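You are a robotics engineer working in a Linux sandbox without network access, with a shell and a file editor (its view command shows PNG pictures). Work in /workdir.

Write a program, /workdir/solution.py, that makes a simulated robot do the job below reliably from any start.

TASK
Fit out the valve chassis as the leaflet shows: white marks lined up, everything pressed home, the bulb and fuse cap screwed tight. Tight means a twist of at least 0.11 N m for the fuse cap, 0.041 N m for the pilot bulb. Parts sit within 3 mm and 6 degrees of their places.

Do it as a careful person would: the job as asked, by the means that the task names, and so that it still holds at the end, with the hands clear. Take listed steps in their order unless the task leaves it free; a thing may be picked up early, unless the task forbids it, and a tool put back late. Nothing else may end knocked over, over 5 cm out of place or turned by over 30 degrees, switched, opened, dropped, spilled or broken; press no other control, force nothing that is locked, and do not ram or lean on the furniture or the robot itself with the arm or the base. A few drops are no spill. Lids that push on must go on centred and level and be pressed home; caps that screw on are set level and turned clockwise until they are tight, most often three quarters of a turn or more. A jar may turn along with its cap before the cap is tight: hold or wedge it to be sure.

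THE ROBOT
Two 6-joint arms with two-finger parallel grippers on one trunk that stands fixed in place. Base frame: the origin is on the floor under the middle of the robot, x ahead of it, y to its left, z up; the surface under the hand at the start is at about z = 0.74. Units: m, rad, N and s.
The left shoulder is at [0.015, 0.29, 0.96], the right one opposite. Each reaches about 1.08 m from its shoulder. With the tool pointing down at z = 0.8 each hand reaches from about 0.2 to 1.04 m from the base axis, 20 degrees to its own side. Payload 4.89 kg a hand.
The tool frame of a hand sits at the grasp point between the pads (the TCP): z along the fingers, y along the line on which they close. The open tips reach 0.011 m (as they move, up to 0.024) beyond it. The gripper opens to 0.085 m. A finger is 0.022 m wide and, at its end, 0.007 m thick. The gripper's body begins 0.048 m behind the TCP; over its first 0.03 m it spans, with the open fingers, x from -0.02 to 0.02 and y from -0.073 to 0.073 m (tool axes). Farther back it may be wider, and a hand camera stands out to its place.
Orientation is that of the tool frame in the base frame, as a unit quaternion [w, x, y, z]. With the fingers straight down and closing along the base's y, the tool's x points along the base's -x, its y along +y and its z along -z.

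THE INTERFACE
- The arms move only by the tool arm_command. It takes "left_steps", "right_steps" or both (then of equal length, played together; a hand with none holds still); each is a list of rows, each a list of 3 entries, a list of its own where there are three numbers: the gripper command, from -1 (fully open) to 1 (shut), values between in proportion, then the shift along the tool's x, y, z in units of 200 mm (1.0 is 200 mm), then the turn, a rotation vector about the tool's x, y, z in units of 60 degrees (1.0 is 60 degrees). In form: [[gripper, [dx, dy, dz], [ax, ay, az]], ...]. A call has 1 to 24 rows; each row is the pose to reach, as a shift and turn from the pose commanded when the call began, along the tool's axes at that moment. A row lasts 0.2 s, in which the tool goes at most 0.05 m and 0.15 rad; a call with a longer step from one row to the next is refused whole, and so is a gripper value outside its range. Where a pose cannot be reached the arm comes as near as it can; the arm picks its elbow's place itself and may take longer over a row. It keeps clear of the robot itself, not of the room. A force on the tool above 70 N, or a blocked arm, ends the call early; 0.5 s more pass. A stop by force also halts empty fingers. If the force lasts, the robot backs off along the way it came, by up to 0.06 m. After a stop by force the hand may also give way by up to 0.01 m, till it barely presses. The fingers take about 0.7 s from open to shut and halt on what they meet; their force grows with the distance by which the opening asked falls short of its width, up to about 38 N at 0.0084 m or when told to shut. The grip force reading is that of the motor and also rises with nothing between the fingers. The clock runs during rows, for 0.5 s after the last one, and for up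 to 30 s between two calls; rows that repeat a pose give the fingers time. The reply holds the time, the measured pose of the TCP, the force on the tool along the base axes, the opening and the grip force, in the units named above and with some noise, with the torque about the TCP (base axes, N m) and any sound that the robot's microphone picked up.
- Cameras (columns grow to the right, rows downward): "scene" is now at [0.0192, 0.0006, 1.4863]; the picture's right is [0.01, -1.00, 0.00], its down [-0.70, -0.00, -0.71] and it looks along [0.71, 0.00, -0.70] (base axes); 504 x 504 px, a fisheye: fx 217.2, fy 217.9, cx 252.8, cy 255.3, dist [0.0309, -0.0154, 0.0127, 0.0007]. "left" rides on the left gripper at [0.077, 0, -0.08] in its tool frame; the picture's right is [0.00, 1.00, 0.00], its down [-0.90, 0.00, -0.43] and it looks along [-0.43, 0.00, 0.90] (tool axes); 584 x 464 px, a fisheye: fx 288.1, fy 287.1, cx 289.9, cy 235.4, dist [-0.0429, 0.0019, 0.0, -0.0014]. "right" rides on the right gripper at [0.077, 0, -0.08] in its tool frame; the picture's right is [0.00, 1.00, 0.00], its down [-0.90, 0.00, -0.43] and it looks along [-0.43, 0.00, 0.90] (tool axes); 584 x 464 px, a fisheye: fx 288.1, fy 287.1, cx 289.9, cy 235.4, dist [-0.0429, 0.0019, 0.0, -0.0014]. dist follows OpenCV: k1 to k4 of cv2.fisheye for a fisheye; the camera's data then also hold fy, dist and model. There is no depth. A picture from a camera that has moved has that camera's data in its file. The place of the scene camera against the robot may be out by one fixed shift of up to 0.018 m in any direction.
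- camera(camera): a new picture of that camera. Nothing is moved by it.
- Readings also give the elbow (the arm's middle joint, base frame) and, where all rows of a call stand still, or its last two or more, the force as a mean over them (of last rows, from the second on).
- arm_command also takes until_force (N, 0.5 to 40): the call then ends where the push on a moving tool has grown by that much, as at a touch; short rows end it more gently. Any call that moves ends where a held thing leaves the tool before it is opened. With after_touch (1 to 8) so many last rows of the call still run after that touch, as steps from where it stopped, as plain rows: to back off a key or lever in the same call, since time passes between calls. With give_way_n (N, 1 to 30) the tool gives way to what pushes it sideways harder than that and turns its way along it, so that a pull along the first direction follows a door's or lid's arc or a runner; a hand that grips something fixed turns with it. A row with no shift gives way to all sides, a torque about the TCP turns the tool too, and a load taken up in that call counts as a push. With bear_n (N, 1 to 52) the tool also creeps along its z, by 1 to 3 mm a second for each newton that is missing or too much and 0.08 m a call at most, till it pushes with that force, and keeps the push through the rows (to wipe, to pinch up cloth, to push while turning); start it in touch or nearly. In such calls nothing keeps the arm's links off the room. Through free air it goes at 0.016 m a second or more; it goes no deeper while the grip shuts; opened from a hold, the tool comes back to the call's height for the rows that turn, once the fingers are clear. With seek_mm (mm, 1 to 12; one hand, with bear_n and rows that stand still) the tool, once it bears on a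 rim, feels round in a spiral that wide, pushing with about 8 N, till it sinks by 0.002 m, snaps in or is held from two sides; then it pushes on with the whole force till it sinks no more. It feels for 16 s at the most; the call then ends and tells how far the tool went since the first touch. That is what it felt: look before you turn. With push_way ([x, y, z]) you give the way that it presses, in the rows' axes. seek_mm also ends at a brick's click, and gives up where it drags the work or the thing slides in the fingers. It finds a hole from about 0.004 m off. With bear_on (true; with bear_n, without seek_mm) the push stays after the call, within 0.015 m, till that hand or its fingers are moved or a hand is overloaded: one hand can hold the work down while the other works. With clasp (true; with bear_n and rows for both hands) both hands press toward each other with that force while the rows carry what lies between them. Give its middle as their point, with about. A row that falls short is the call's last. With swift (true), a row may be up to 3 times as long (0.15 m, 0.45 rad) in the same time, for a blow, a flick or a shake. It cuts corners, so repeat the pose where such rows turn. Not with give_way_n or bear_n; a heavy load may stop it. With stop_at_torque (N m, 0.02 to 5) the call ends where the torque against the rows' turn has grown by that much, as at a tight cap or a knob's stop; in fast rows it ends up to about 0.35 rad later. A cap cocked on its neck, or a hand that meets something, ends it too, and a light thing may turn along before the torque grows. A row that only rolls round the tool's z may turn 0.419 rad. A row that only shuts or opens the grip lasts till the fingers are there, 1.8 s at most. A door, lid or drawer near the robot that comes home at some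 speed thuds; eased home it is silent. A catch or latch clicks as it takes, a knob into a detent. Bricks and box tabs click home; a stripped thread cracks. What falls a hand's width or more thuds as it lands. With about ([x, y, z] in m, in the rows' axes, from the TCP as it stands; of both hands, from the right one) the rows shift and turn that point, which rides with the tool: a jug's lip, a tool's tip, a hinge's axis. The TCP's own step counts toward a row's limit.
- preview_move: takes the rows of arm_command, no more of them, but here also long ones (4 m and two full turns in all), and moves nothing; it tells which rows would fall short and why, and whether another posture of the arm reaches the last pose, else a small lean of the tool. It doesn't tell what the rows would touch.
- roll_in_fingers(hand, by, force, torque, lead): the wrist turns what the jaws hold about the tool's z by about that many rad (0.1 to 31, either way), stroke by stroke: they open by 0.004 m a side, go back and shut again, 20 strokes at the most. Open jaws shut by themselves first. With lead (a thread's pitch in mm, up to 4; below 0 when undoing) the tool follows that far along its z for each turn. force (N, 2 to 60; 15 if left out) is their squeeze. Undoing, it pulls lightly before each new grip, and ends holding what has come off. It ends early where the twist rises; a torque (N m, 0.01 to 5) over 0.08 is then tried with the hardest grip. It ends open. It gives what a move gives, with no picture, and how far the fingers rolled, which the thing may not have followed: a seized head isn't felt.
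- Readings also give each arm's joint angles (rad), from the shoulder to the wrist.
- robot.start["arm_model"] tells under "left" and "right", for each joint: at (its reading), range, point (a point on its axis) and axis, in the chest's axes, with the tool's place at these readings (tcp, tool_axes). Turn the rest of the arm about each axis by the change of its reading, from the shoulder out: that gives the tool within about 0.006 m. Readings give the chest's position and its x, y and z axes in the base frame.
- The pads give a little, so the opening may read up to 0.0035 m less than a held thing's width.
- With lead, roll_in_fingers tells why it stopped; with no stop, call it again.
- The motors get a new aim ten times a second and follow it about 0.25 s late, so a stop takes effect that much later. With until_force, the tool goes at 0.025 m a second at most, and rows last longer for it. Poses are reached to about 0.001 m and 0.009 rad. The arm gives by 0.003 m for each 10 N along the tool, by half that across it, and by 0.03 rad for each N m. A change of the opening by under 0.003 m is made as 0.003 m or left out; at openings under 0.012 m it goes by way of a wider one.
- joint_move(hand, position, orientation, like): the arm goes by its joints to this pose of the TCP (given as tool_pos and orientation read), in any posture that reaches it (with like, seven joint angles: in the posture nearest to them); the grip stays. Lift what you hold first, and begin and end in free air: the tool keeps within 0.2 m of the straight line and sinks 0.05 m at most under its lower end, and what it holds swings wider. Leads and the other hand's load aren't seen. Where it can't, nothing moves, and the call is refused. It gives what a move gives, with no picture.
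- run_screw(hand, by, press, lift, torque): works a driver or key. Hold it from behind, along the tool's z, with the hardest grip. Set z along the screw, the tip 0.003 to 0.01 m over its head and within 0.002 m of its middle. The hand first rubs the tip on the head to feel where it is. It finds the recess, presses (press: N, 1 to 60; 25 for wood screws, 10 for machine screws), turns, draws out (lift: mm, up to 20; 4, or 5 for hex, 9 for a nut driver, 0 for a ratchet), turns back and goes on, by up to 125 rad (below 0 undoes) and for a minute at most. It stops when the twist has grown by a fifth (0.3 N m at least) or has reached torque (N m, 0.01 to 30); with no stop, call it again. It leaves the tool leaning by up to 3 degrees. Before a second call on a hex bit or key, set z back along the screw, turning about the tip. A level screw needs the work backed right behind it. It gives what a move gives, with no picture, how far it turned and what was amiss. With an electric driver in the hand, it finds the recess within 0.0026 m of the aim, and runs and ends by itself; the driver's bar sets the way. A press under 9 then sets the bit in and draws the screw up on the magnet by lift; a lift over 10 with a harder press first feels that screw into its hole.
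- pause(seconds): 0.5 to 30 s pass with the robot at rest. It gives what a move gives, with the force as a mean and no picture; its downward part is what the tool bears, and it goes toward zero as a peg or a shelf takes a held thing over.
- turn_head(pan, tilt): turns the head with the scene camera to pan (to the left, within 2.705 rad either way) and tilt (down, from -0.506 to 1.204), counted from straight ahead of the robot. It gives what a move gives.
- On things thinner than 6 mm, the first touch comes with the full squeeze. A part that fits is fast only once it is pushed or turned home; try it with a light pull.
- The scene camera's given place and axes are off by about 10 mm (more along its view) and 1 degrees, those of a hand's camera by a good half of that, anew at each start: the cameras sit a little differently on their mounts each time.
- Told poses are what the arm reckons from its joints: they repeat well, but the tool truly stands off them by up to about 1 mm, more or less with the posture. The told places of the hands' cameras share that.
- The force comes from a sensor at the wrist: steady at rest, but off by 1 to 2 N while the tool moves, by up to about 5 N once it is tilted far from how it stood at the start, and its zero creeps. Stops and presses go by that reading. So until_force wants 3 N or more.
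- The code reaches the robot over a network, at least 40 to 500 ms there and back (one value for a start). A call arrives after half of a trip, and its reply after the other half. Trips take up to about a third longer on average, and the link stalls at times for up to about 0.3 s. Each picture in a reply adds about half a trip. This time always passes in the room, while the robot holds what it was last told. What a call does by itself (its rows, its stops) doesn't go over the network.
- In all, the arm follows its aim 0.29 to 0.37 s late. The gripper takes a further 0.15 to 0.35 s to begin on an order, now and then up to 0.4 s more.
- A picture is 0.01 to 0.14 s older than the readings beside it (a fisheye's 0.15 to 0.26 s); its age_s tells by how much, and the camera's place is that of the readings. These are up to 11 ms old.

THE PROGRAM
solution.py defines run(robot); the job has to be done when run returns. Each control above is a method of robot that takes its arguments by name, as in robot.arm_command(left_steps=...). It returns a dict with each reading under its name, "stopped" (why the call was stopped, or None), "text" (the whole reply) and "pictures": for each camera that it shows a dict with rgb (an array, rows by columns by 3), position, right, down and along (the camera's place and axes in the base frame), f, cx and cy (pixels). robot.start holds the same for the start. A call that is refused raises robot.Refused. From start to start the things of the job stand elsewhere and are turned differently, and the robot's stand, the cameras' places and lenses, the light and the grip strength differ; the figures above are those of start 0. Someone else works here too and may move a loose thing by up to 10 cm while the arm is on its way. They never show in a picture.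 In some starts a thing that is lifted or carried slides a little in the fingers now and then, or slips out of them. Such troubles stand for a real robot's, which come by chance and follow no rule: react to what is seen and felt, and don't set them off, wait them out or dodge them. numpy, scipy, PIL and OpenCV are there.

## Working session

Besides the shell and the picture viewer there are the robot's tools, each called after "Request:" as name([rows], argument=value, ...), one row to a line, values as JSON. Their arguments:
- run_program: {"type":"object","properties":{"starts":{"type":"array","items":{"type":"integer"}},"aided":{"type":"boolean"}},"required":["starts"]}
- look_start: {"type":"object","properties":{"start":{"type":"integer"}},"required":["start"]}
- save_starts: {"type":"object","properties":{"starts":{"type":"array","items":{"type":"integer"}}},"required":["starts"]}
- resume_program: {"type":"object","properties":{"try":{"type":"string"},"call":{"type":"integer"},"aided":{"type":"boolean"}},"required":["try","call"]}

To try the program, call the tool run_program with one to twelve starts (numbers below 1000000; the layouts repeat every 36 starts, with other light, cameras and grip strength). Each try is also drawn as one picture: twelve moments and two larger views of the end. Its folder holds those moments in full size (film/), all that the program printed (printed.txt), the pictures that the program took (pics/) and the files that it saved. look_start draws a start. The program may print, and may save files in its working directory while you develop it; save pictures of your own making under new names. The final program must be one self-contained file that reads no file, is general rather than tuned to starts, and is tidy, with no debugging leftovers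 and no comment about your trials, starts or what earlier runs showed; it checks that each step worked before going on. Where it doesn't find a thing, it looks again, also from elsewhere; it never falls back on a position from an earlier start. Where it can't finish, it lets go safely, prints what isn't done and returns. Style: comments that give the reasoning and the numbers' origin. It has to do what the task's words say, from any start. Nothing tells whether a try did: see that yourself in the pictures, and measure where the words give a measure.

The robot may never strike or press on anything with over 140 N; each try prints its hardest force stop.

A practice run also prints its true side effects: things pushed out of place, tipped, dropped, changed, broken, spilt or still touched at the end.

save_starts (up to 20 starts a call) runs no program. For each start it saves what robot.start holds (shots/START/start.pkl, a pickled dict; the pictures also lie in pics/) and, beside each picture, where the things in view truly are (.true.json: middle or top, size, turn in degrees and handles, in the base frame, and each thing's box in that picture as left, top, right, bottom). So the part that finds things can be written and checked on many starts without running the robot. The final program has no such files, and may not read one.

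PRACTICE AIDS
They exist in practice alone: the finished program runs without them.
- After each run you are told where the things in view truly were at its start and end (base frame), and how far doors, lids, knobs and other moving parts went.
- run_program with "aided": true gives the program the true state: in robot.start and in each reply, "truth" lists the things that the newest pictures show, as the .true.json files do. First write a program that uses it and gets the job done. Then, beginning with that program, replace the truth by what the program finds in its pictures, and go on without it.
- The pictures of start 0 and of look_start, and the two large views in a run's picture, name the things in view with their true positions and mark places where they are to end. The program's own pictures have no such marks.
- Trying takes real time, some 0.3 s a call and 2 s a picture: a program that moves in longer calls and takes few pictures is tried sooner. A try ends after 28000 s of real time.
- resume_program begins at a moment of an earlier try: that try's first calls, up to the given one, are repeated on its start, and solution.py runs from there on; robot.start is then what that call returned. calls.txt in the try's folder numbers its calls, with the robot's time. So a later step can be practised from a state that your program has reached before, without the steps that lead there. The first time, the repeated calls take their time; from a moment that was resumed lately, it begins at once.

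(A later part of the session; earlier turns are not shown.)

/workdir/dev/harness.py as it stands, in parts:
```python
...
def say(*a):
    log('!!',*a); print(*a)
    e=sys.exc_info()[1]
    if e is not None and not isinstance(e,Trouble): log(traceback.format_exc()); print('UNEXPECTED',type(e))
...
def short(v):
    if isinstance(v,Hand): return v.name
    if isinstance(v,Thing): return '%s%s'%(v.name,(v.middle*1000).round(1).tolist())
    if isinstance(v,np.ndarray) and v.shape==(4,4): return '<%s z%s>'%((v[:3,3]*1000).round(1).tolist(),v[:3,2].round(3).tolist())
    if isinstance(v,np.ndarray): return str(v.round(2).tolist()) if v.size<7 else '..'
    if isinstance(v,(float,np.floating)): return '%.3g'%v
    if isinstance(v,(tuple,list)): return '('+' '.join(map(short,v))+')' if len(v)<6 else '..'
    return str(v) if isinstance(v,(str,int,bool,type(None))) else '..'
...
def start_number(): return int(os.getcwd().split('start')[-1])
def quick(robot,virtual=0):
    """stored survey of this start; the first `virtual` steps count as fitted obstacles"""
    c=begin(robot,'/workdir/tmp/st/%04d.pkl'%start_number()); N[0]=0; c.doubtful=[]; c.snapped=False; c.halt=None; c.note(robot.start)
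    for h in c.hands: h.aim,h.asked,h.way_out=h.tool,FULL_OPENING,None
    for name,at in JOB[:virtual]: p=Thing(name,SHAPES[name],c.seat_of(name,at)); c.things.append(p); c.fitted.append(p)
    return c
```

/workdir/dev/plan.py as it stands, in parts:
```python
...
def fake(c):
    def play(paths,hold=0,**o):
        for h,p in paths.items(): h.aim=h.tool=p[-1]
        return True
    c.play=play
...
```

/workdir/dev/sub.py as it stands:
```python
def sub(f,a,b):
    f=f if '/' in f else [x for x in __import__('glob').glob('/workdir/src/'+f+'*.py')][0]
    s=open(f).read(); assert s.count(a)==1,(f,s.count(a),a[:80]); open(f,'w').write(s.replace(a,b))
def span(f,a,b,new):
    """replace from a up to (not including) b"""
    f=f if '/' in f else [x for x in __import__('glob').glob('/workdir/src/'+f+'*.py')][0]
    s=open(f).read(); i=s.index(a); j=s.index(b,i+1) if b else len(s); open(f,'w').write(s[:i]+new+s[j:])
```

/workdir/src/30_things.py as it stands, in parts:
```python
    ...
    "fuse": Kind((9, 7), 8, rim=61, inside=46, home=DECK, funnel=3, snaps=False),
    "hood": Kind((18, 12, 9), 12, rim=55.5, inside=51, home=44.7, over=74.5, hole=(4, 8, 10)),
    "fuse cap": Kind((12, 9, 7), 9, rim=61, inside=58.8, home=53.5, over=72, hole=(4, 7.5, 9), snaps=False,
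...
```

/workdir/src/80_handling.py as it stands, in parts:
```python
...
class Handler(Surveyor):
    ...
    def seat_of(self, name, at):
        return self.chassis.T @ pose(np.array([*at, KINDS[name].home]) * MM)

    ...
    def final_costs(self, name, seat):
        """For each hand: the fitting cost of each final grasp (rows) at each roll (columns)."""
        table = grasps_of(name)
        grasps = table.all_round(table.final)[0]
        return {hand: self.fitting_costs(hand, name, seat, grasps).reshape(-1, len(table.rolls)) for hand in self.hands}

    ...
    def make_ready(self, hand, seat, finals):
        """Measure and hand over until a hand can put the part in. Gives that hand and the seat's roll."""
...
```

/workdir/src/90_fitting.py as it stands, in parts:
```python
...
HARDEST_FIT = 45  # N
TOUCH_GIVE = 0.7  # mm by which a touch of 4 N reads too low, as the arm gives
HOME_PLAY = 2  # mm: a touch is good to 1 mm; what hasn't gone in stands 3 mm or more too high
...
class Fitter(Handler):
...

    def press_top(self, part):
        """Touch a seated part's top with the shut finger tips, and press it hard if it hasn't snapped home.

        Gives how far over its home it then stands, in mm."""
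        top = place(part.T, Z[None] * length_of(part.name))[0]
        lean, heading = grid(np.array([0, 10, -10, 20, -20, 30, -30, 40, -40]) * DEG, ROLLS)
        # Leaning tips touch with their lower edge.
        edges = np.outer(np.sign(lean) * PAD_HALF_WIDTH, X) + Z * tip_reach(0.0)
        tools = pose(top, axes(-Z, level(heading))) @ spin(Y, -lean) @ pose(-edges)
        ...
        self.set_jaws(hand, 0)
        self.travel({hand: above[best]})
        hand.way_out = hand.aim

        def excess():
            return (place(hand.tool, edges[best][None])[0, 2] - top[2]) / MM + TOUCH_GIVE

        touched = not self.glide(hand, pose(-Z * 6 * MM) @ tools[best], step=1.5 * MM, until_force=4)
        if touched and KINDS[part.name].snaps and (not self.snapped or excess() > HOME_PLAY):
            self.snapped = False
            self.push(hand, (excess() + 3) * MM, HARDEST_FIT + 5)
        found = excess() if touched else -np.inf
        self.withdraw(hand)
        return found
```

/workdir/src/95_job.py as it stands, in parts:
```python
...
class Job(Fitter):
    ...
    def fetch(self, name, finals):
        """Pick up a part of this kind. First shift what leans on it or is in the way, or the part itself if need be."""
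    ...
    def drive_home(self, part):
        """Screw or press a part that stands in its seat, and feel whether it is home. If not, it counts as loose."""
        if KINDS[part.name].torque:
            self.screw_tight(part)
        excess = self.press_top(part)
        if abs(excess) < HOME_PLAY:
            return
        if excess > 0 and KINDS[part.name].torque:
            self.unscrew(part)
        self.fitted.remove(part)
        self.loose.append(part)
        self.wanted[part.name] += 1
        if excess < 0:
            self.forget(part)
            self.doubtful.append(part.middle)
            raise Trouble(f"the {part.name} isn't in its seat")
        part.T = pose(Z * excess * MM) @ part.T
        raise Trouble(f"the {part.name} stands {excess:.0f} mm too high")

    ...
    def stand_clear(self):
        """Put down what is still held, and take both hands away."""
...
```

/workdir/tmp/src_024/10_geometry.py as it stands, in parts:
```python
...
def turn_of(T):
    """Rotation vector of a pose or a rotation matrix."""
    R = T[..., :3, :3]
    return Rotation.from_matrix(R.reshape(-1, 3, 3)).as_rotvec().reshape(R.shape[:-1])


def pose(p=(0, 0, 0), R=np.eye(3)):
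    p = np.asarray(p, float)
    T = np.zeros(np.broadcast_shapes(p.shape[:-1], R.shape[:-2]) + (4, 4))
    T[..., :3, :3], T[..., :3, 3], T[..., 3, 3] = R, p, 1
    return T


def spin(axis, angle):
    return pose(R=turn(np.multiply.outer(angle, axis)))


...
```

Request:
run_program(starts=[2,5,6,7,0], aided=true)

```text
start 2: the program ran to its end; ended at 209 s after 76 calls; force stops 0; side effects: none; picture: runs/030_start2/film.png
truly, at the start (base frame, m): valve chassis middle [0.783, -0.02, 0.787], turned -90.0 degrees; long fuse middle [0.707, -0.268, 0.76], turned -90.0 degrees; rectifier valve middle [0.958, 0.03, 0.758], turned -68.0 degrees; smoothing capacitor middle [0.627, 0.135, 0.756], turned -163.0 degrees; output valve middle [0.649, 0.426, 0.755], turned 112.0 degrees; output valve middle [0.819, 0.464, 0.755], turned 14.0 degrees; small valve middle [0.949, 0.141, 0.754], turned 31.0 degrees; small valve middle [0.61, -0.046, 0.754], turned -150.0 degrees; small valve middle [0.625, 0.047, 0.754], turned 63.0 degrees; coil module middle [0.976, 0.37, 0.756], turned 46.0 degrees; coil module middle [0.612, 0.271, 0.756], turned -83.0 degrees; screening can middle [0.641, -0.331, 0.766], turned 129.0 degrees; screening can middle [0.678, -0.478, 0.759], turned -57.0 degrees; screening can middle [0.782, -0.232, 0.774], turned 82.0 degrees; pilot bulb middle [0.655, -0.195, 0.746], turned 170.0 degrees; fuse cap middle [0.693, -0.398, 0.766], turned 143.0 degrees
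truly, at the end (base frame, m): valve chassis middle [0.783, -0.02, 0.787], turned -90.0 degrees; long fuse middle [0.707, -0.268, 0.76], turned -90.0 degrees; rectifier valve middle [0.958, 0.03, 0.758], turned -68.0 degrees; smoothing capacitor middle [0.627, 0.135, 0.756], turned -163.0 degrees; output valve middle [0.649, 0.426, 0.755], turned 112.0 degrees; output valve middle [0.819, 0.464, 0.755], turned 14.0 degrees; small valve middle [0.949, 0.141, 0.754], turned 31.0 degrees; small valve middle [0.61, -0.046, 0.754], turned -150.0 degrees; small valve middle [0.625, 0.047, 0.754], turned 63.0 degrees; coil module middle [0.976, 0.37, 0.756], turned 46.0 degrees; coil module middle [0.612, 0.271, 0.756], turned -83.0 degrees; screening can middle [0.641, -0.331, 0.766], turned 128.0 degrees; screening can middle [0.678, -0.478, 0.759], turned -57.0 degrees; screening can middle [0.782, -0.232, 0.774], turned 82.0 degrees; pilot bulb middle [0.717, 0.048, 0.801], turned -164.0 degrees; fuse cap middle [0.693, -0.398, 0.766], turned 143.0 degrees

start 5: the program ran to its end; ended at 194 s after 70 calls; force stops 0; side effects: none; picture: runs/030_start5/film.png
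truly, at the start (base frame, m): valve chassis middle [0.733, 0.03, 0.787], turned -90.0 degrees; long fuse middle [0.649, -0.226, 0.76], turned -87.0 degrees; rectifier valve middle [0.889, 0.461, 0.758], turned 53.0 degrees; smoothing capacitor middle [0.884, 0.061, 0.756], turned 99.0 degrees; output valve middle [0.569, 0.296, 0.755], turned 15.0 degrees; output valve middle [0.896, 0.238, 0.755], turned 11.0 degrees; small valve middle [0.719, 0.222, 0.754], turned -93.0 degrees; small valve middle [0.77, 0.495, 0.754], turned 68.0 degrees; small valve middle [0.667, 0.222, 0.771], turned -84.0 degrees; coil module middle [0.562, 0.108, 0.756], turned -59.0 degrees; coil module middle [0.859, 0.365, 0.756], turned 52.0 degrees; screening can middle [0.599, -0.099, 0.759], turned 113.0 degrees; screening can middle [0.568, -0.22, 0.759], turned 81.0 degrees; screening can middle [0.575, -0.288, 0.758], turned 136.0 degrees; pilot bulb middle [0.584, -0.435, 0.746], turned -147.0 degrees; fuse cap middle [0.854, -0.369, 0.75], turned 61.0 degrees
truly, at the end (base frame, m): valve chassis middle [0.733, 0.03, 0.787], turned -90.0 degrees; long fuse middle [0.649, -0.226, 0.76], turned -87.0 degrees; rectifier valve middle [0.889, 0.461, 0.758], turned 53.0 degrees; smoothing capacitor middle [0.884, 0.061, 0.756], turned 99.0 degrees; output valve middle [0.569, 0.296, 0.755], turned 15.0 degrees; output valve middle [0.896, 0.238, 0.755], turned 11.0 degrees; small valve middle [0.719, 0.222, 0.754], turned -93.0 degrees; small valve middle [0.77, 0.495, 0.754], turned 68.0 degrees; small valve middle [0.667, 0.222, 0.771], turned -83.0 degrees; coil module middle [0.562, 0.108, 0.756], turned -59.0 degrees; coil module middle [0.859, 0.365, 0.756], turned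 52.0 degrees; screening can middle [0.599, -0.099, 0.759], turned 113.0 degrees; screening can middle [0.568, -0.22, 0.759], turned 81.0 degrees; screening can middle [0.575, -0.288, 0.758], turned 136.0 degrees; pilot bulb middle [0.667, 0.098, 0.801], turned -132.0 degrees; fuse cap middle [0.854, -0.369, 0.75], turned 61.0 degrees

start 6: the program ran to its end; ended at 264 s after 96 calls; force stops 0; side effects: none; picture: runs/030_start6/film.png
truly, at the start (base frame, m): valve chassis middle [0.748, -0.007, 0.787], turned -105.0 degrees; long fuse middle [0.706, -0.272, 0.76], turned -90.0 degrees; rectifier valve middle [0.767, 0.432, 0.758], turned -144.0 degrees; smoothing capacitor middle [0.956, 0.384, 0.756], turned -58.0 degrees; output valve middle [0.622, 0.263, 0.755], turned -161.0 degrees; output valve middle [1.008, 0.108, 0.755], turned -75.0 degrees; small valve middle [0.612, 0.363, 0.754], turned -64.0 degrees; small valve middle [0.873, 0.456, 0.754], turned 90.0 degrees; small valve middle [0.653, 0.304, 0.754], turned 9.0 degrees; coil module middle [0.681, 0.477, 0.756], turned 84.0 degrees; coil module middle [1.046, 0.217, 0.756], turned -49.0 degrees; screening can middle [0.874, -0.336, 0.772], turned -45.0 degrees; screening can middle [0.638, -0.238, 0.759], turned 85.0 degrees; screening can middle [0.774, -0.492, 0.759], turned -167.0 degrees; pilot bulb middle [0.763, -0.224, 0.746], turned 0.0 degrees; fuse cap middle [0.917, -0.291, 0.75], turned -29.0 degrees
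truly, at the end (base frame, m): valve chassis middle [0.748, -0.007, 0.787], turned -105.0 degrees; rectifier valve middle [0.767, 0.432, 0.758], turned -144.0 degrees; smoothing capacitor middle [0.956, 0.384, 0.756], turned -58.0 degrees; output valve middle [0.622, 0.263, 0.755], turned -161.0 degrees; output valve middle [1.008, 0.108, 0.755], turned -75.0 degrees; small valve middle [0.612, 0.363, 0.754], turned -64.0 degrees; small valve middle [0.873, 0.456, 0.754], turned 90.0 degrees; small valve middle [0.653, 0.304, 0.754], turned 9.0 degrees; coil module middle [0.681, 0.477, 0.756], turned 84.0 degrees; coil module middle [1.046, 0.217, 0.756], turned -49.0 degrees; screening can middle [0.874, -0.336, 0.772], turned -45.0 degrees; screening can middle [0.638, -0.238, 0.759], turned 85.0 degrees; screening can middle [0.774, -0.492, 0.759], turned -167.0 degrees; pilot bulb middle [0.702, 0.076, 0.801], turned -171.0 degrees; fuse cap middle [0.917, -0.291, 0.75], turned -29.0 degrees; bulb hood middle [0.737, -0.475, 0.75], turned -5.0 degrees
bulb: a bulb had to be shifted first

start 7: the program ran to its end; ended at 228 s after 76 calls; force stops 0; side effects: none; picture: runs/030_start7/film.png
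truly, at the start (base frame, m): valve chassis middle [0.733, -0.12, 0.787], turned -90.0 degrees; long fuse middle [0.693, -0.343, 0.76], turned -96.0 degrees; rectifier valve middle [0.889, -0.027, 0.758], turned 149.0 degrees; smoothing capacitor middle [0.94, 0.259, 0.756], turned -97.0 degrees; output valve middle [0.859, 0.157, 0.755], turned -49.0 degrees; output valve middle [0.579, 0.197, 0.755], turned -128.0 degrees; small valve middle [0.711, 0.374, 0.754], turned 130.0 degrees; small valve middle [0.647, 0.322, 0.754], turned 86.0 degrees; small valve middle [0.574, -0.083, 0.754], turned 167.0 degrees; coil module middle [0.918, 0.332, 0.756], turned 25.0 degrees; coil module middle [0.582, 0.109, 0.756], turned -139.0 degrees; screening can middle [0.752, -0.466, 0.775], turned 29.0 degrees; screening can middle [0.881, -0.396, 0.758], turned 149.0 degrees; screening can middle [0.924, -0.492, 0.759], turned 180.0 degrees; pilot bulb middle [0.56, -0.34, 0.746], turned -93.0 degrees; fuse cap middle [0.586, -0.468, 0.75], turned 96.0 degrees
truly, at the end (base frame, m): valve chassis middle [0.733, -0.12, 0.787], turned -90.0 degrees; long fuse middle [0.693, -0.343, 0.76], turned -96.0 degrees; rectifier valve middle [0.889, -0.027, 0.758], turned 149.0 degrees; smoothing capacitor middle [0.94, 0.259, 0.756], turned -97.0 degrees; output valve middle [0.859, 0.157, 0.755], turned -49.0 degrees; output valve middle [0.579, 0.197, 0.755], turned -128.0 degrees; small valve middle [0.711, 0.374, 0.754], turned 130.0 degrees; small valve middle [0.647, 0.322, 0.754], turned 86.0 degrees; small valve middle [0.574, -0.083, 0.754], turned 167.0 degrees; coil module middle [0.918, 0.332, 0.756], turned 25.0 degrees; coil module middle [0.582, 0.109, 0.756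], turned -139.0 degrees; screening can middle [0.752, -0.466, 0.775], turned 29.0 degrees; screening can middle [0.881, -0.396, 0.758], turned 149.0 degrees; screening can middle [0.924, -0.492, 0.759], turned 180.0 degrees; pilot bulb middle [0.667, -0.052, 0.801], turned -146.0 degrees; fuse cap middle [0.586, -0.468, 0.75], turned 96.0 degrees

start 0: the program ran to its end; ended at 228 s after 77 calls; force stops 0; side effects: none; picture: runs/030_start0/film.png
truly, at the start (base frame, m): valve chassis middle [0.783, -0.07, 0.787], turned -90.0 degrees; long fuse middle [0.707, -0.318, 0.76], turned -90.0 degrees; rectifier valve middle [0.944, 0.36, 0.758], turned 177.0 degrees; smoothing capacitor middle [0.656, 0.335, 0.755], turned 133.0 degrees; output valve middle [0.624, 0.24, 0.755], turned 124.0 degrees; output valve middle [0.926, -0.069, 0.755], turned 142.0 degrees; small valve middle [0.761, 0.385, 0.754], turned -72.0 degrees; small valve middle [0.623, 0.14, 0.754], turned -70.0 degrees; small valve middle [0.617, 0.042, 0.754], turned 48.0 degrees; coil module middle [0.925, 0.229, 0.756], turned 70.0 degrees; coil module middle [0.932, 0.096, 0.756], turned 123.0 degrees; screening can middle [0.644, -0.154, 0.759], turned -68.0 degrees; screening can middle [0.65, -0.355, 0.759], turned 72.0 degrees; screening can middle [0.709, -0.439, 0.775], turned -14.0 degrees; pilot bulb middle [0.756, -0.265, 0.746], turned -2.0 degrees; fuse cap middle [0.926, -0.123, 0.75], turned -156.0 degrees
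truly, at the end (base frame, m): valve chassis middle [0.783, -0.07, 0.787], turned -90.0 degrees; long fuse middle [0.707, -0.318, 0.76], turned -90.0 degrees; rectifier valve middle [0.944, 0.36, 0.758], turned 177.0 degrees; smoothing capacitor middle [0.656, 0.335, 0.755], turned 133.0 degrees; output valve middle [0.624, 0.24, 0.755], turned 124.0 degrees; output valve middle [0.926, -0.069, 0.755], turned 142.0 degrees; small valve middle [0.761, 0.385, 0.754], turned -72.0 degrees; small valve middle [0.623, 0.14, 0.754], turned -70.0 degrees; small valve middle [0.617, 0.042, 0.754], turned 48.0 degrees; coil module middle [0.925, 0.229, 0.756], turned 70.0 degrees; coil module middle [0.932, 0.096, 0.756], turned 123.0 degrees; screening can middle [0.644, -0.154, 0.759], turned -68.0 degrees; screening can middle [0.65, -0.355, 0.759], turned 72.0 degrees; screening can middle [0.709, -0.439, 0.775], turned -14.0 degrees; pilot bulb middle [0.717, -0.002, 0.801], turned -179.0 degrees; fuse cap middle [0.926, -0.123, 0.75], turned -156.0 degrees
```

```bash
cd /workdir; python3 dev/vlog.py 030_start{2,5,6,7,0}; grep -h "^# press_top" runs/02[3-9]*/log.txt runs/03*/log.txt | grep -v TROUBLE | sed 's/\[.*\] ->/ /' | awk '{k=$3; if ($4 ~ /^[a-z]/) {k=k"_"$4; v=$5} else v=$4; a[k]=a[k]" "sprintf("%.1f",v)} END{for(k in a) print k,a[k]}'
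```

```text
030_start2 
bulb N0 R g.78 >L g.58 c.69 54.8 54.8 50.4 50.4 rrrrrrTTx0.9 
030_start5 
bulb N0 R g.56 c.81 56.6 56.6 54.5 54.5 56.4 56.4 54.7 54.7 56.2 56.2 51.1 51.1 rrrrrrTTx0.5 
030_start6 
bulb N0 R !a bulb had to be shifted f! R g.85 >L g.57 c.70 55.3 55.3 54.3 54.3 51.0 51.0 rrrrrrTTx0.1 
030_start7 
bulb N0 R g.83 >L g.55 c.82 56.4 56.4 50.8 50.8 rrrrrrTTx-0.7 
030_start0 
bulb N0 R g.74 >L g.52 c.71 56.0 56.0 50.8 50.8 rrrrrrTTx-0.4 
can  -1.1 -1.1 -0.9 -0.5 -0.2 -0.5 -0.8 -0.1 -0.3 -0.3 -0.5 -1.2 -0.7 -1.3 -1.2 -0.7 -0.9 -1.1 1.3 0.6 0.6 0.3 0.8 0.5 1.4 1.4 0.8 0.4 0.6 0.4 -1.1 -0.7 0.5
fuse_cap  -1.2 -0.6 -0.5 -0.5 -0.7 -1.1 0.3 -0.0 0.3
small_valve  -1.0 -0.9 -1.3 -0.4 -0.3 -0.2 -0.7 -0.8 -0.6 -0.3 -0.4 -1.1 -1.0 -0.8 -1.0 -0.8 -0.9 -1.0 0.7 0.7 0.5 0.3 0.2 0.3 1.4 1.4 0.9 0.6 0.1 0.6 0.6 0.7 0.8 0.7 0.6 0.2 0.3
capacitor  -0.3 -0.1 0.1 -0.1 -1.1 -0.7 0.6 0.1 1.0 0.6 0.7 0.6
output_valve  -1.1 -1.2 -0.4 -0.5 -0.6 -0.6 -1.0 -1.3 -1.1 -1.2 -0.8 -1.1 0.6 0.6 0.4 0.2 0.9 0.8 0.4 0.2 0.4 0.7 0.8 0.8
bulb  -1.2 -0.7 -0.5 -0.8 -1.7 -0.8 0.3 0.3 -1.0 -1.2 -0.4 0.9 0.5 0.1 -0.7
rectifier  -1.2 -0.4 -0.5 -0.0 -1.1 -0.7 1.4 0.3 1.4 1.1 0.6 -0.7
hood  -0.6 0.1 -0.4 -0.9 -0.3 -0.6 2.0 0.6 -0.3
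tuning_knob  -0.9 -0.5 -0.6 -0.9 -1.0 -0.8 0.7 0.4 0.6
small_knob  -0.9 -1.0 -0.3 -0.5 -0.6 -0.4 -1.1 -1.0 -0.9 -1.1 -0.7 -0.8 0.6 0.5 0.3 0.5 0.8 0.8
fuse  -1.1 -0.5 -0.3 -0.4 -0.9 -1.1 0.4 0.1 0.4
coil  -1.1 -0.8 -0.4 -0.3 -0.4 -0.6 -0.2 -1.1 -0.4 -0.6 -0.8 -1.0 0.7 1.4 0.2 0.4 1.1 1.0 0.5 0.5 0.8 0.5 0.2 0.3
```

```bash
cd /workdir && grep -h "^# press_top hood" runs/024*/log.txt; for r in 1 7 10; do grep -B28 "^# press_top hood" runs/024_start$r/log.txt | grep -v "^# foot" | cut -c1-140 | tail -14; echo; done
```

```text
# press_top hood[764.5, -53.4, 801.7] -> 1.98 cpu 0.3
# press_top hood[667.2, 47.9, 801.7] -> 0.594 cpu 0.3
# press_top hood[667.0, -51.6, 801.7] -> -0.295 cpu 0.3
1038 t2077.7 2   l p[764.2, -54.2, 833.4] F[-1.6, -0.9, 16.6] M[0.11, 0.06, 0.02] w20.5 g42
1039 t2078.9 2   l p[764.2, -54.2, 833.3] F[-1.7, -0.5, 20.0] M[0.09, 0.14, 0.01] w20.0 g42
1040 t2080.2 2   l p[764.3, -54.2, 833.2] F[-2.7, -0.2, 22.0] M[0.11, 0.1, 0.01] w20.0 g42
1041 t2081.4 2   l p[764.0, -54.1, 832.1] F[-0.1, -0.8, 23.5] M[0.16, 0.21, -0.01] w20.0 g42 ['heard: snap']
1042 t2082.6 2   l p[764.1, -54.1, 832.1] F[-0.2, -0.5, 0.0] M[0.09, 0.02, 0.02] w20.0 g41
# push left -> None cpu 0.0
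1043 t2084.1 1   l p[764.1, -54.1, 832.1] F[0.2, -0.8, -0.5] M[0.09, 0.01, 0.02] w29.3 g0
1044 t2085.3 2   l p[763.7, -54.0, 862.3] F[0.0, -1.1, -0.8] M[0.13, 0.0, 0.0] w29.3 g0
# put_in left -> None cpu 0.3
1045 t2087.0 1   l p[763.7, -54.0, 862.0] F[0.2, -0.9, -1.0] M[0.1, 0.02, -0.01] w0.0 g32
1046 t2088.5 3   l p[764.1, -54.5, 864.9] F[0.1, -0.7, -1.1] M[0.08, 0.01, 0.0] w0.0 g31 r p[480.0, -499.0, 1019.5] F[1.1, -0.3, -0.5] M[0.0
1047 t2092.7 19 {'until_force': 4}  l p[765.0, -53.7, 844.2] F[0.4, -0.6, 0.5] M[0.08, 0.06, 0.01] w0.0 g32 STOP stopped in row 18 (left han
1048 t2093.9 2   l p[763.8, -55.1, 864.9] F[-0.2, -0.9, -1.1] M[0.12, -0.04, 0.0] w0.0 g32
# press_top hood[764.5, -53.4, 801.7] -> 1.98 cpu 0.3

968 t2013.3 2   l p[666.8, -51.4, 831.5] F[-1.5, 2.0, 19.7] M[0.01, 0.19, 0.01] w20.4 g51
969 t2014.6 2   l p[667.0, -51.4, 831.4] F[-2.4, 0.8, 23.5] M[-0.03, 0.22, 0.02] w20.4 g51
970 t2015.9 2   l p[667.1, -51.4, 831.3] F[-2.9, 0.9, 25.6] M[0.01, 0.24, 0.01] w20.4 g51
971 t2017.2 2   l p[666.8, -51.2, 830.3] F[-1.6, 0.9, 27.2] M[-0.05, 0.18, 0.01] w20.4 g50 ['heard: snap']
972 t2018.5 2   l p[666.8, -51.2, 830.3] F[0.8, 0.3, 0.5] M[-0.05, 0.11, 0.0] w20.4 g51
# push left -> None cpu 0.1
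973 t2020.0 1   l p[666.8, -51.2, 830.3] F[0.1, 0.4, -0.1] M[-0.08, 0.03, 0.02] w30.0 g0
974 t2021.3 2   l p[666.9, -51.0, 862.6] F[0.9, 0.2, -0.2] M[-0.03, 0.17, 0.0] w30.0 g0
# put_in left -> None cpu 0.5
975 t2023.1 1   l p[667.0, -51.0, 862.5] F[1.0, 0.1, -0.1] M[-0.04, 0.19, 0.0] w0.0 g41
976 t2024.6 3   l p[667.2, -51.1, 864.7] F[0.2, 0.2, 0.0] M[-0.04, 0.09, 0.0] w0.0 g41 r p[479.7, -500.3, 1019.5] F[-0.9, 1.3, 0.2] M[-0.19,
977 t2029.2 19 {'until_force': 4}  l p[667.0, -51.1, 842.1] F[0.6, -0.2, 1.3] M[0.02, 0.12, 0.01] w0.0 g41 STOP stopped in row 19 (left hand
978 t2030.5 2   l p[667.1, -51.2, 864.7] F[0.8, 0.2, 0.0] M[-0.05, 0.15, 0.01] w0.0 g41
# press_top hood[667.0, -51.6, 801.7] -> -0.295 cpu 0.3

965 t1895.0 2   r p[666.5, 49.0, 825.7] F[-0.9, -1.5, 16.7] M[-0.17, 0.09, 0.02] w20.8 g37
966 t1896.2 2   r p[666.7, 48.8, 825.7] F[-1.3, -0.2, 18.7] M[-0.11, 0.11, 0.02] w20.8 g37
967 t1897.5 2   r p[666.5, 48.6, 825.6] F[-0.3, 0.1, 21.7] M[-0.14, 0.08, 0.02] w20.8 g36
968 t1898.7 2   r p[666.5, 48.2, 824.6] F[-2.4, -2.9, 23.2] M[-0.15, 0.19, 0.03] w20.8 g36 ['heard: snap']
969 t1899.9 2   r p[666.6, 48.2, 824.6] F[0.9, 0.3, 0.1] M[-0.02, 0.01, 0.02] w20.8 g37
# push right -> None cpu 0.0
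970 t1901.1 1   r p[666.6, 48.1, 824.5] F[0.4, 0.4, -0.3] M[-0.06, 0.06, 0.02] w30.0 g0
971 t1902.3 2   r p[666.1, 48.1, 861.7] F[0.5, 0.6, -1.5] M[-0.08, 0.06, 0.0] w30.0 g0
# put_in right -> None cpu 0.3
972 t1904.0 1   r p[666.1, 48.1, 861.8] F[0.3, 0.6, -1.5] M[-0.09, 0.05, 0.0] w0.0 g30
973 t1905.4 3   l p[479.7, 500.1, 1019.8] F[0.2, -0.4, 0.8] M[0.07, 0.02, -0.02] w85.3 g0 r p[666.4, 48.1, 864.5] F[0.0, 0.9, -1.1] M[-0.13,
974 t1909.7 19 {'until_force': 4}  r p[667.5, 48.0, 842.8] F[0.1, 1.0, 0.2] M[-0.16, 0.03, 0.03] w0.0 g28 STOP stopped in row 18 (right hand
975 t1910.9 2   r p[666.4, 47.6, 864.4] F[0.4, 0.3, -1.2] M[-0.04, 0.07, 0.0] w0.0 g30
# press_top hood[667.2, 47.9, 801.7] -> 0.594 cpu 0.3
```

```bash
cd /workdir && export OMP_NUM_THREADS=1 OPENBLAS_NUM_THREADS=1 && cat > tmp/e1.py <<'EOF'
import sys; sys.path.insert(0,'dev')
from sub import *
span('90','TOUCH_GIVE =','PITCH =','''TOUCH_GIVE = 0.4  # mm by which a touch of 4 N reads too low, as the arm gives
''')
sub('90','''    def press_top(self, part):''','''    def is_home(self, excess):
        """A touch is good to 1.5 mm. A part that is gone leaves 4 mm less; one that is loose stands 3 mm too high.

        A snap says more than the touch does."""
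        return -3 < excess < (4 if self.snapped else 2)

    def press_top(self, part):''')
sub('90','''(not self.snapped or excess() > HOME_PLAY):''','''not (self.snapped and self.is_home(excess())):''')
sub('95','if abs(excess) < HOME_PLAY:','if self.is_home(excess):')
sub('30','home=44.7','home=45')
EOF
python3 tmp/e1.py; cat > solution.py <<'EOF'
import sys; sys.path.insert(0,'/workdir/dev')
from harness import *
def run(robot):
    k=start_number(); c=quick(robot,13 if k!=12 else 0)
    press=Job.press_top; fake=[3.0]
    try:
        if k==4:
            c.fit(*JOB[13])
            Job.press_top=lambda s,p: press(s,p)+(fake.pop() if fake else 0)
            c.fit(*JOB[15])
        if k==8:
            c.fitted.pop(); c.things.pop()
            Job.press_top=lambda s,p: press(s,p)+(fake.pop() if fake else 0)
            c.fit(*JOB[12])
        if k==12:
            c.fit(*JOB[0])
            true=c.chassis.T.copy(); move=pose([0.03,-0.05,0])@true@spin(Z,0.1)@inv(true)
            for t in [c.chassis]+c.fitted: t.T=move@t.T
            c.fit(*JOB[1]); say('chassis',short(inv(true)@c.chassis.T),turn_of(inv(true)@c.chassis.T))
            Job.press_top=lambda s,p: press(s,p)+(fake.pop()*2 if fake else 0)
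            c.fit(*JOB[2])
            name,at=JOB[3]; seat=c.seat_of(name,at); fin=c.final_costs(name,seat); c.make_ready(c.fetch(name,fin),seat,fin)
    except Trouble as e: say('STOPPED',e)
    c.stand_clear()
EOF
```

```text
(no output)
```

Request:
run_program(starts=[4,8,12], aided=true)

```text
start 4: the program ran to its end; ended at 397 s after 139 calls; force stops 0; side effects: none; picture: runs/031_start4/film.png
truly, at the start (base frame, m): valve chassis middle [0.683, -0.07, 0.787], turned -90.0 degrees; long fuse middle [0.59, -0.307, 0.76], turned -88.0 degrees; rectifier valve middle [0.835, 0.097, 0.758], turned 56.0 degrees; smoothing capacitor middle [0.56, 0.304, 0.756], turned 11.0 degrees; output valve middle [0.852, 0.287, 0.755], turned -128.0 degrees; output valve middle [0.525, 0.232, 0.755], turned 52.0 degrees; small valve middle [0.644, 0.407, 0.754], turned 48.0 degrees; small valve middle [0.841, -0.069, 0.754], turned 122.0 degrees; small valve middle [0.535, 0.054, 0.754], turned 11.0 degrees; coil module middle [0.74, 0.37, 0.76], turned 82.0 degrees; coil module middle [0.552, 0.41, 0.756], turned 95.0 degrees; screening can middle [0.604, -0.365, 0.775], turned 166.0 degrees; screening can middle [0.824, -0.281, 0.759], turned 135.0 degrees; screening can middle [0.802, -0.417, 0.759], turned 103.0 degrees; pilot bulb middle [0.721, -0.57, 0.746], turned 100.0 degrees; fuse cap middle [0.536, -0.082, 0.75], turned 161.0 degrees
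truly, at the end (base frame, m): valve chassis middle [0.683, -0.07, 0.787], turned -90.0 degrees; long fuse middle [0.617, 0.058, 0.796], turned -90.0 degrees; rectifier valve middle [0.835, 0.097, 0.758], turned 56.0 degrees; smoothing capacitor middle [0.56, 0.304, 0.756], turned 11.0 degrees; output valve middle [0.852, 0.287, 0.755], turned -128.0 degrees; output valve middle [0.525, 0.232, 0.755], turned 52.0 degrees; small valve middle [0.644, 0.407, 0.754], turned 48.0 degrees; small valve middle [0.841, -0.069, 0.754], turned 122.0 degrees; small valve middle [0.535, 0.054, 0.754], turned 11.0 degrees; coil module middle [0.74, 0.37, 0.76], turned 82.0 degrees; coil module middle [0.552, 0.41, 0.756], turned 95.0 degrees; screening can middle [0.667, -0.406, 0.775], turned 51.0 degrees; screening can middle [0.824, -0.281, 0.759], turned 135.0 degrees; screening can middle [0.802, -0.417, 0.759], turned 103.0 degrees; pilot bulb middle [0.721, -0.57, 0.746], turned 100.0 degrees; fuse cap middle [0.617, 0.058, 0.807], turned -119.0 degrees
fuse cap: the fuse cap stands 2 mm too high
fuse cap: need at least one array to concatenate
UNEXPECTED <class 'ValueError'>
fuse cap: need at least one array to concatenate
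UNEXPECTED <class 'ValueError'>
fuse cap: need at least one array to concatenate
UNEXPECTED <class 'ValueError'>
fuse cap: need at least one array to concatenate
UNEXPECTED <class 'ValueError'>
fuse cap: need at least one array to concatenate
UNEXPECTED <class 'ValueError'>
fuse cap: need at least one array to concatenate
UNEXPECTED <class 'ValueError'>
fuse cap: need at least one array to concatenate
UNEXPECTED <class 'ValueError'>
fuse cap: need at least one array to concatenate
UNEXPECTED <class 'ValueError'>
fuse cap: need at least one array to concatenate
UNEXPECTED <class 'ValueError'>
fuse cap: need at least one array to concatenate
UNEXPECTED <class 'ValueError'>
fuse cap: need at least one array to concatenate
UNEXPECTED <class 'ValueError'>
fuse cap: need at least one array to concatenate
UNEXPECTED <class 'ValueError'>
fuse cap: need at least one array to concatenate
UNEXPECTED <class 'ValueError'>
fuse cap: need at least one array to concatenate
UNEXPECTED <class 'ValueError'>
fuse cap: need at least one array to concatenate
UNEXPECTED <class 'ValueError'>
STOPPED the fuse cap isn't home after 16 attempts

start 8: the program ran to its end; ended at 483 s after 171 calls; force stops 0; side effects: none; picture: runs/031_start8/film.png
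truly, at the start (base frame, m): valve chassis middle [0.66, -0.067, 0.787], turned -100.0 degrees; long fuse middle [0.589, -0.32, 0.76], turned -103.0 degrees; rectifier valve middle [0.78, 0.275, 0.758], turned -87.0 degrees; smoothing capacitor middle [0.485, 0.177, 0.756], turned 9.0 degrees; output valve middle [0.774, 0.181, 0.755], turned -58.0 degrees; output valve middle [0.485, -0.038, 0.755], turned 56.0 degrees; small valve middle [0.638, 0.373, 0.754], turned -11.0 degrees; small valve middle [0.465, 0.281, 0.754], turned -99.0 degrees; small valve middle [0.746, 0.376, 0.754], turned -124.0 degrees; coil module middle [0.517, 0.369, 0.756], turned -1.0 degrees; coil module middle [0.477, 0.091, 0.756], turned 10.0 degrees; screening can middle [0.608, -0.529, 0.758], turned -139.0 degrees; screening can middle [0.567, -0.486, 0.771], turned -92.0 degrees; screening can middle [0.424, -0.456, 0.759], turned 23.0 degrees; pilot bulb middle [0.435, -0.305, 0.746], turned 51.0 degrees; fuse cap middle [0.73, -0.481, 0.75], turned -170.0 degrees
truly, at the end (base frame, m): valve chassis middle [0.659, -0.067, 0.787], turned -100.0 degrees; long fuse middle [0.589, -0.32, 0.76], turned -103.0 degrees; rectifier valve middle [0.78, 0.275, 0.758], turned -87.0 degrees; smoothing capacitor middle [0.485, 0.177, 0.756], turned 9.0 degrees; output valve middle [0.774, 0.181, 0.755], turned -58.0 degrees; output valve middle [0.485, -0.038, 0.755], turned 56.0 degrees; small valve middle [0.638, 0.373, 0.754], turned -11.0 degrees; small valve middle [0.465, 0.281, 0.754], turned -99.0 degrees; small valve middle [0.746, 0.376, 0.754], turned -124.0 degrees; coil module middle [0.517, 0.369, 0.756], turned -1.0 degrees; coil module middle [0.477, 0.091, 0.756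], turned 10.0 degrees; screening can middle [0.608, -0.529, 0.758], turned -139.0 degrees; screening can middle [0.567, -0.486, 0.771], turned -92.0 degrees; screening can middle [0.424, -0.456, 0.759], turned 23.0 degrees; pilot bulb middle [0.605, 0.011, 0.801], turned -84.0 degrees; fuse cap middle [0.73, -0.481, 0.75], turned -170.0 degrees
bulb: the bulb stands 3 mm too high

start 12: the program crashed; ended at 256 s after 133 calls; force stops 0; side effects: wj smoother is still touched; picture: runs/031_start12/film.png
truly, at the start (base frame, m): valve chassis middle [0.683, -0.02, 0.787], turned -90.0 degrees; long fuse middle [0.608, -0.273, 0.76], turned -90.0 degrees; rectifier valve middle [0.807, 0.274, 0.76], turned 50.0 degrees; smoothing capacitor middle [0.546, 0.211, 0.76], turned -174.0 degrees; output valve middle [0.547, 0.406, 0.755], turned -90.0 degrees; output valve middle [0.857, 0.416, 0.755], turned 5.0 degrees; small valve middle [0.929, 0.299, 0.754], turned 73.0 degrees; small valve middle [0.505, 0.303, 0.754], turned -173.0 degrees; small valve middle [0.774, 0.496, 0.754], turned 83.0 degrees; coil module middle [0.515, 0.041, 0.756], turned -124.0 degrees; coil module middle [0.847, 0.169, 0.756], turned -116.0 degrees; screening can middle [0.813, -0.388, 0.759], turned 107.0 degrees; screening can middle [0.515, -0.286, 0.759], turned -93.0 degrees; screening can middle [0.537, -0.201, 0.759], turned 174.0 degrees; pilot bulb middle [0.851, -0.223, 0.746], turned 6.0 degrees; fuse cap middle [0.511, -0.382, 0.75], turned 80.0 degrees
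truly, at the end (base frame, m): valve chassis middle [0.683, -0.02, 0.787], turned -90.0 degrees; long fuse middle [0.608, -0.273, 0.76], turned -90.0 degrees; rectifier valve middle [0.749, 0.042, 0.833], turned -91.0 degrees; smoothing capacitor middle [0.642, -0.268, 0.919], turned -86.0 degrees; output valve middle [0.547, 0.406, 0.755], turned -90.0 degrees; output valve middle [0.857, 0.416, 0.755], turned 5.0 degrees; small valve middle [0.929, 0.299, 0.754], turned 73.0 degrees; small valve middle [0.505, 0.303, 0.754], turned -173.0 degrees; small valve middle [0.774, 0.496, 0.754], turned 83.0 degrees; coil module middle [0.515, 0.041, 0.756], turned -124.0 degrees; coil module middle [0.847, 0.169, 0.756], turned -116.0 degrees; screening can middle [0.813, -0.388, 0.759], turned 107.0 degrees; screening can middle [0.515, -0.286, 0.759], turned -93.0 degrees; screening can middle [0.537, -0.201, 0.759], turned 174.0 degrees; pilot bulb middle [0.851, -0.223, 0.746], turned 6.0 degrees; fuse cap middle [0.511, -0.382, 0.75], turned 80.0 degrees
capacitor: the chassis didn't look as expected
capacitor: the right hand is held back: a pose was out of reach
capacitor: the right hand is held back: a pose was out of reach
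capacitor: the right hand is held back: a pose was out of reach
capacitor: the right hand is held back: a pose was out of reach
capacitor: the right hand is held back: a pose was out of reach
capacitor: the right hand is held back: a pose was out of reach
capacitor: the right hand is held back: a pose was out of reach
capacitor: the right hand is held back: a pose was out of reach
capacitor: the right hand is held back: a pose was out of reach
capacitor: the right hand is held back: a pose was out of reach
capacitor: the right hand is held back: a pose was out of reach
capacitor: the right hand is held back: a pose was out of reach
capacitor: the right hand is held back: a pose was out of reach
capacitor: the right hand is held back: a pose was out of reach
capacitor: the right hand is held back: a pose was out of reach
STOPPED the capacitor isn't home after 16 attempts
Traceback (most recent call last):
  File "solution.py", line 24, in run
    c.stand_clear()
    ~~~~~~~~~~~~~^^
  File "/workdir/src/95_job.py", line 84, in stand_clear
    self.recover()
    ~~~~~~~~~~~~^^
  File "/workdir/dev/harness.py", line 82, in rc
    def rc(s): dump('state',s); rec(s)
                                ~~~^^^
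  File "/workdir/src/95_job.py", line 13, in recover
    self.withdraw(hand)
    ~~~~~~~~~~~~~^^^^^^
  File "/workdir/src/80_handling.py", line 214, in withdraw
    raise Trouble(f"the {hand.name} hand is held back: {self.halt}")
core.Trouble: the right hand is held back: a pose was out of reach
```

```bash
cd /workdir; python3 dev/vlog.py 031_start{4,8,12}
```

```text
031_start4 
fuse N0 L g.70 c.73 40.6 40.6 40.6 x-0.5 
fuse cap N36 L g.57 h0.7 c.71 61.5 61.5 56.8 56.8 rrrrrrTTx-0.6 !the fuse cap stands 2 mm t! !need at least one array to! !need at least one array to! !need at least one array to! !need at least one array to! !need at least one array to! !need at least one array to! !need at least one array to! !need at least one array to! !need at least one array to! !need at least one array to! !need at least one array to! !need at least one array to! !need at least one array to! !need at least one array to! !need at least one array to! 
031_start8 
bulb N0 R g.72 >L g.52 c.75 54.8 54.8 50.8 50.8 rrrrrrTTx-0.5 !the bulb stands 3 mm too h! L g.58 c.73 56.0 56.0 50.9 50.9 rrrrrrTTx-0.5 
031_start12 
rectifier N0 L g.53 >R g.60 c.87 46.9 46.9 46.9 [snap] x0.1 
capacitor N58 L g.63 >R g.78 c.13 c.14 c.88 !the chassis didn't look as! !the right hand is held bac! !the right hand is held bac! !the right hand is held bac! !the right hand is held bac! !the right hand is held bac! !the right hand is held bac! !the right hand is held bac! !the right hand is held bac! !the right hand is held bac! !the right hand is held bac! !the right hand is held bac! !the right hand is held bac! !the right hand is held bac! !the right hand is held bac! !the right hand is held bac! 
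```

```bash
cd /workdir && grep -m1 -A22 "need at least" runs/031_start4/log.txt | cut -c1-170; grep -A14 "didn't look as" runs/031_start12/log.txt | cut -c1-220 | head -30; ls runs/031_start4/rec | tr '\n' ' '
```

```text
!! fuse cap: need at least one array to concatenate
Traceback (most recent call last):
  File "/workdir/src/95_job.py", line 74, in fit
    hand, roll = self.make_ready(hand or self.fetch(name, finals), seat, finals)
                                         ~~~~~~~~~~^^^^^^^^^^^^^^
  File "/workdir/src/95_job.py", line 35, in fetch
    return self.pick_up(part, finals)
           ~~~~~~~~~~~~^^^^^^^^^^^^^^
  File "/workdir/dev/harness.py", line 63, in g
    try: r=f(*a,**k)
           ~^^^^^^^^
  File "/workdir/src/80_handling.py", line 139, in pick_up
    part = self.still_there(part, views)
  File "/workdir/src/80_handling.py", line 175, in still_there
    self.refresh(views, part.middle)
    ~~~~~~~~~~~~^^^^^^^^^^^^^^^^^^^^
  File "/workdir/dev/harness.py", line 63, in g
    try: r=f(*a,**k)
           ~^^^^^^^^
  File "/workdir/src/75_surveying.py", line 172, in refresh
    find = weighed(sights, part.name, part.T)
  File "/workdir/src/50_finding.py", line 210, in weighed
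    return Find(T, *likeness(sights, SHAPES[name], T), halo(sights, SHAPES[name], T), support, chance)
# bring_over TROUBLE the chassis didn't look as expected
# put_in TROUBLE the chassis didn't look as expected
!! capacitor: the chassis didn't look as expected
102 t204.0 24   r p[639.3, -271.4, 960.3] F[-21.3, -37.6, 3.6] M[3.03, -1.72, 1.17] w31.9 g42 ['right hand out of reach, approached as far as the arm can: row 15 (row 15: the arm would meet the other arm; short by 0.005 
103 t206.3 0 {'seconds': 1.5}  l p[642.2, -170.6, 991.3] F[21.7, 37.0, -4.4] M[-1.52, 1.06, 0.94] w82.8 g0 r p[639.3, -271.2, 960.5] F[-21.4, -37.4, 3.9] M[3.03, -1.73, 1.17] w31.9 g42
!! capacitor: the right hand is held back: a pose was out of reach
104 t207.4 13   r p[639.3, -271.2, 960.5] F[-21.6, -37.3, 4.0] M[3.02, -1.76, 1.17] w31.9 g42 ['right hand out of reach, approached as far as the arm can: row 1 (row 1: the arm would meet the other arm; short by 0.02 m a
105 t209.6 0 {'seconds': 1.5}  l p[642.2, -170.7, 991.2] F[22.1, 37.0, -4.1] M[-1.54, 1.11, 0.94] w82.8 g0 r p[639.3, -271.2, 960.5] F[-21.6, -37.5, 3.9] M[3.05, -1.74, 1.18] w31.9 g42
!! capacitor: the right hand is held back: a pose was out of reach
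106 t210.7 13   r p[639.3, -271.1, 960.5] F[-21.5, -37.5, 3.4] M[3.05, -1.73, 1.18] w31.9 g42 ['right hand out of reach, approached as far as the arm can: row 1 (row 1: the arm would meet the other arm; short by 0.02 m a
107 t213.1 0 {'seconds': 1.5}  l p[642.2, -170.7, 991.2] F[21.8, 37.3, -4.3] M[-1.59, 1.07, 0.92] w82.8 g0 r p[639.3, -271.1, 960.5] F[-21.5, -37.5, 3.6] M[3.06, -1.72, 1.18] w31.9 g42
!! capacitor: the right hand is held back: a pose was out of reach
108 t214.2 13   r p[639.3, -271.1, 960.5] F[-21.6, -37.3, 3.6] M[3.04, -1.74, 1.19] w31.9 g42 ['right hand out of reach, approached as far as the arm can: row 1 (row 1: the arm would meet the other arm; short by 0.02 m a
109 t216.4 0 {'seconds': 1.5}  l p[642.2, -170.7, 991.3] F[21.9, 37.0, -4.5] M[-1.56, 1.07, 0.94] w83.1 g0 r p[639.3, -271.1, 960.5] F[-21.4, -37.0, 3.7] M[3.01, -1.71, 1.17] w31.9 g42
!! capacitor: the right hand is held back: a pose was out of reach
110 t217.5 13   r p[639.3, -271.1, 960.5] F[-21.5, -37.3, 3.5] M[3.05, -1.72, 1.19] w31.9 g42 ['right hand out of reach, approached as far as the arm can: row 1 (row 1: the arm would meet the other arm; short by 0.02 m a
111 t219.7 0 {'seconds': 1.5}  l p[642.2, -170.7, 991.3] F[21.8, 37.0, -4.2] M[-1.56, 1.05, 0.93] w83.1 g0 r p[639.3, -271.1, 960.5] F[-21.5, -37.6, 3.5] M[3.09, -1.71, 1.19] w31.9 g42
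0000_state.pkl 0003_refresh.pkl 0005_located.pkl 0005_refresh.pkl 0019_grip_in.pkl 0036_state.pkl 0038_refresh.pkl 0040_located.pkl 0040_refresh.pkl 0055_grip_in.pkl 0057_hole_contrast.pkl 0138_refresh.pkl 0138_state.pkl 
```

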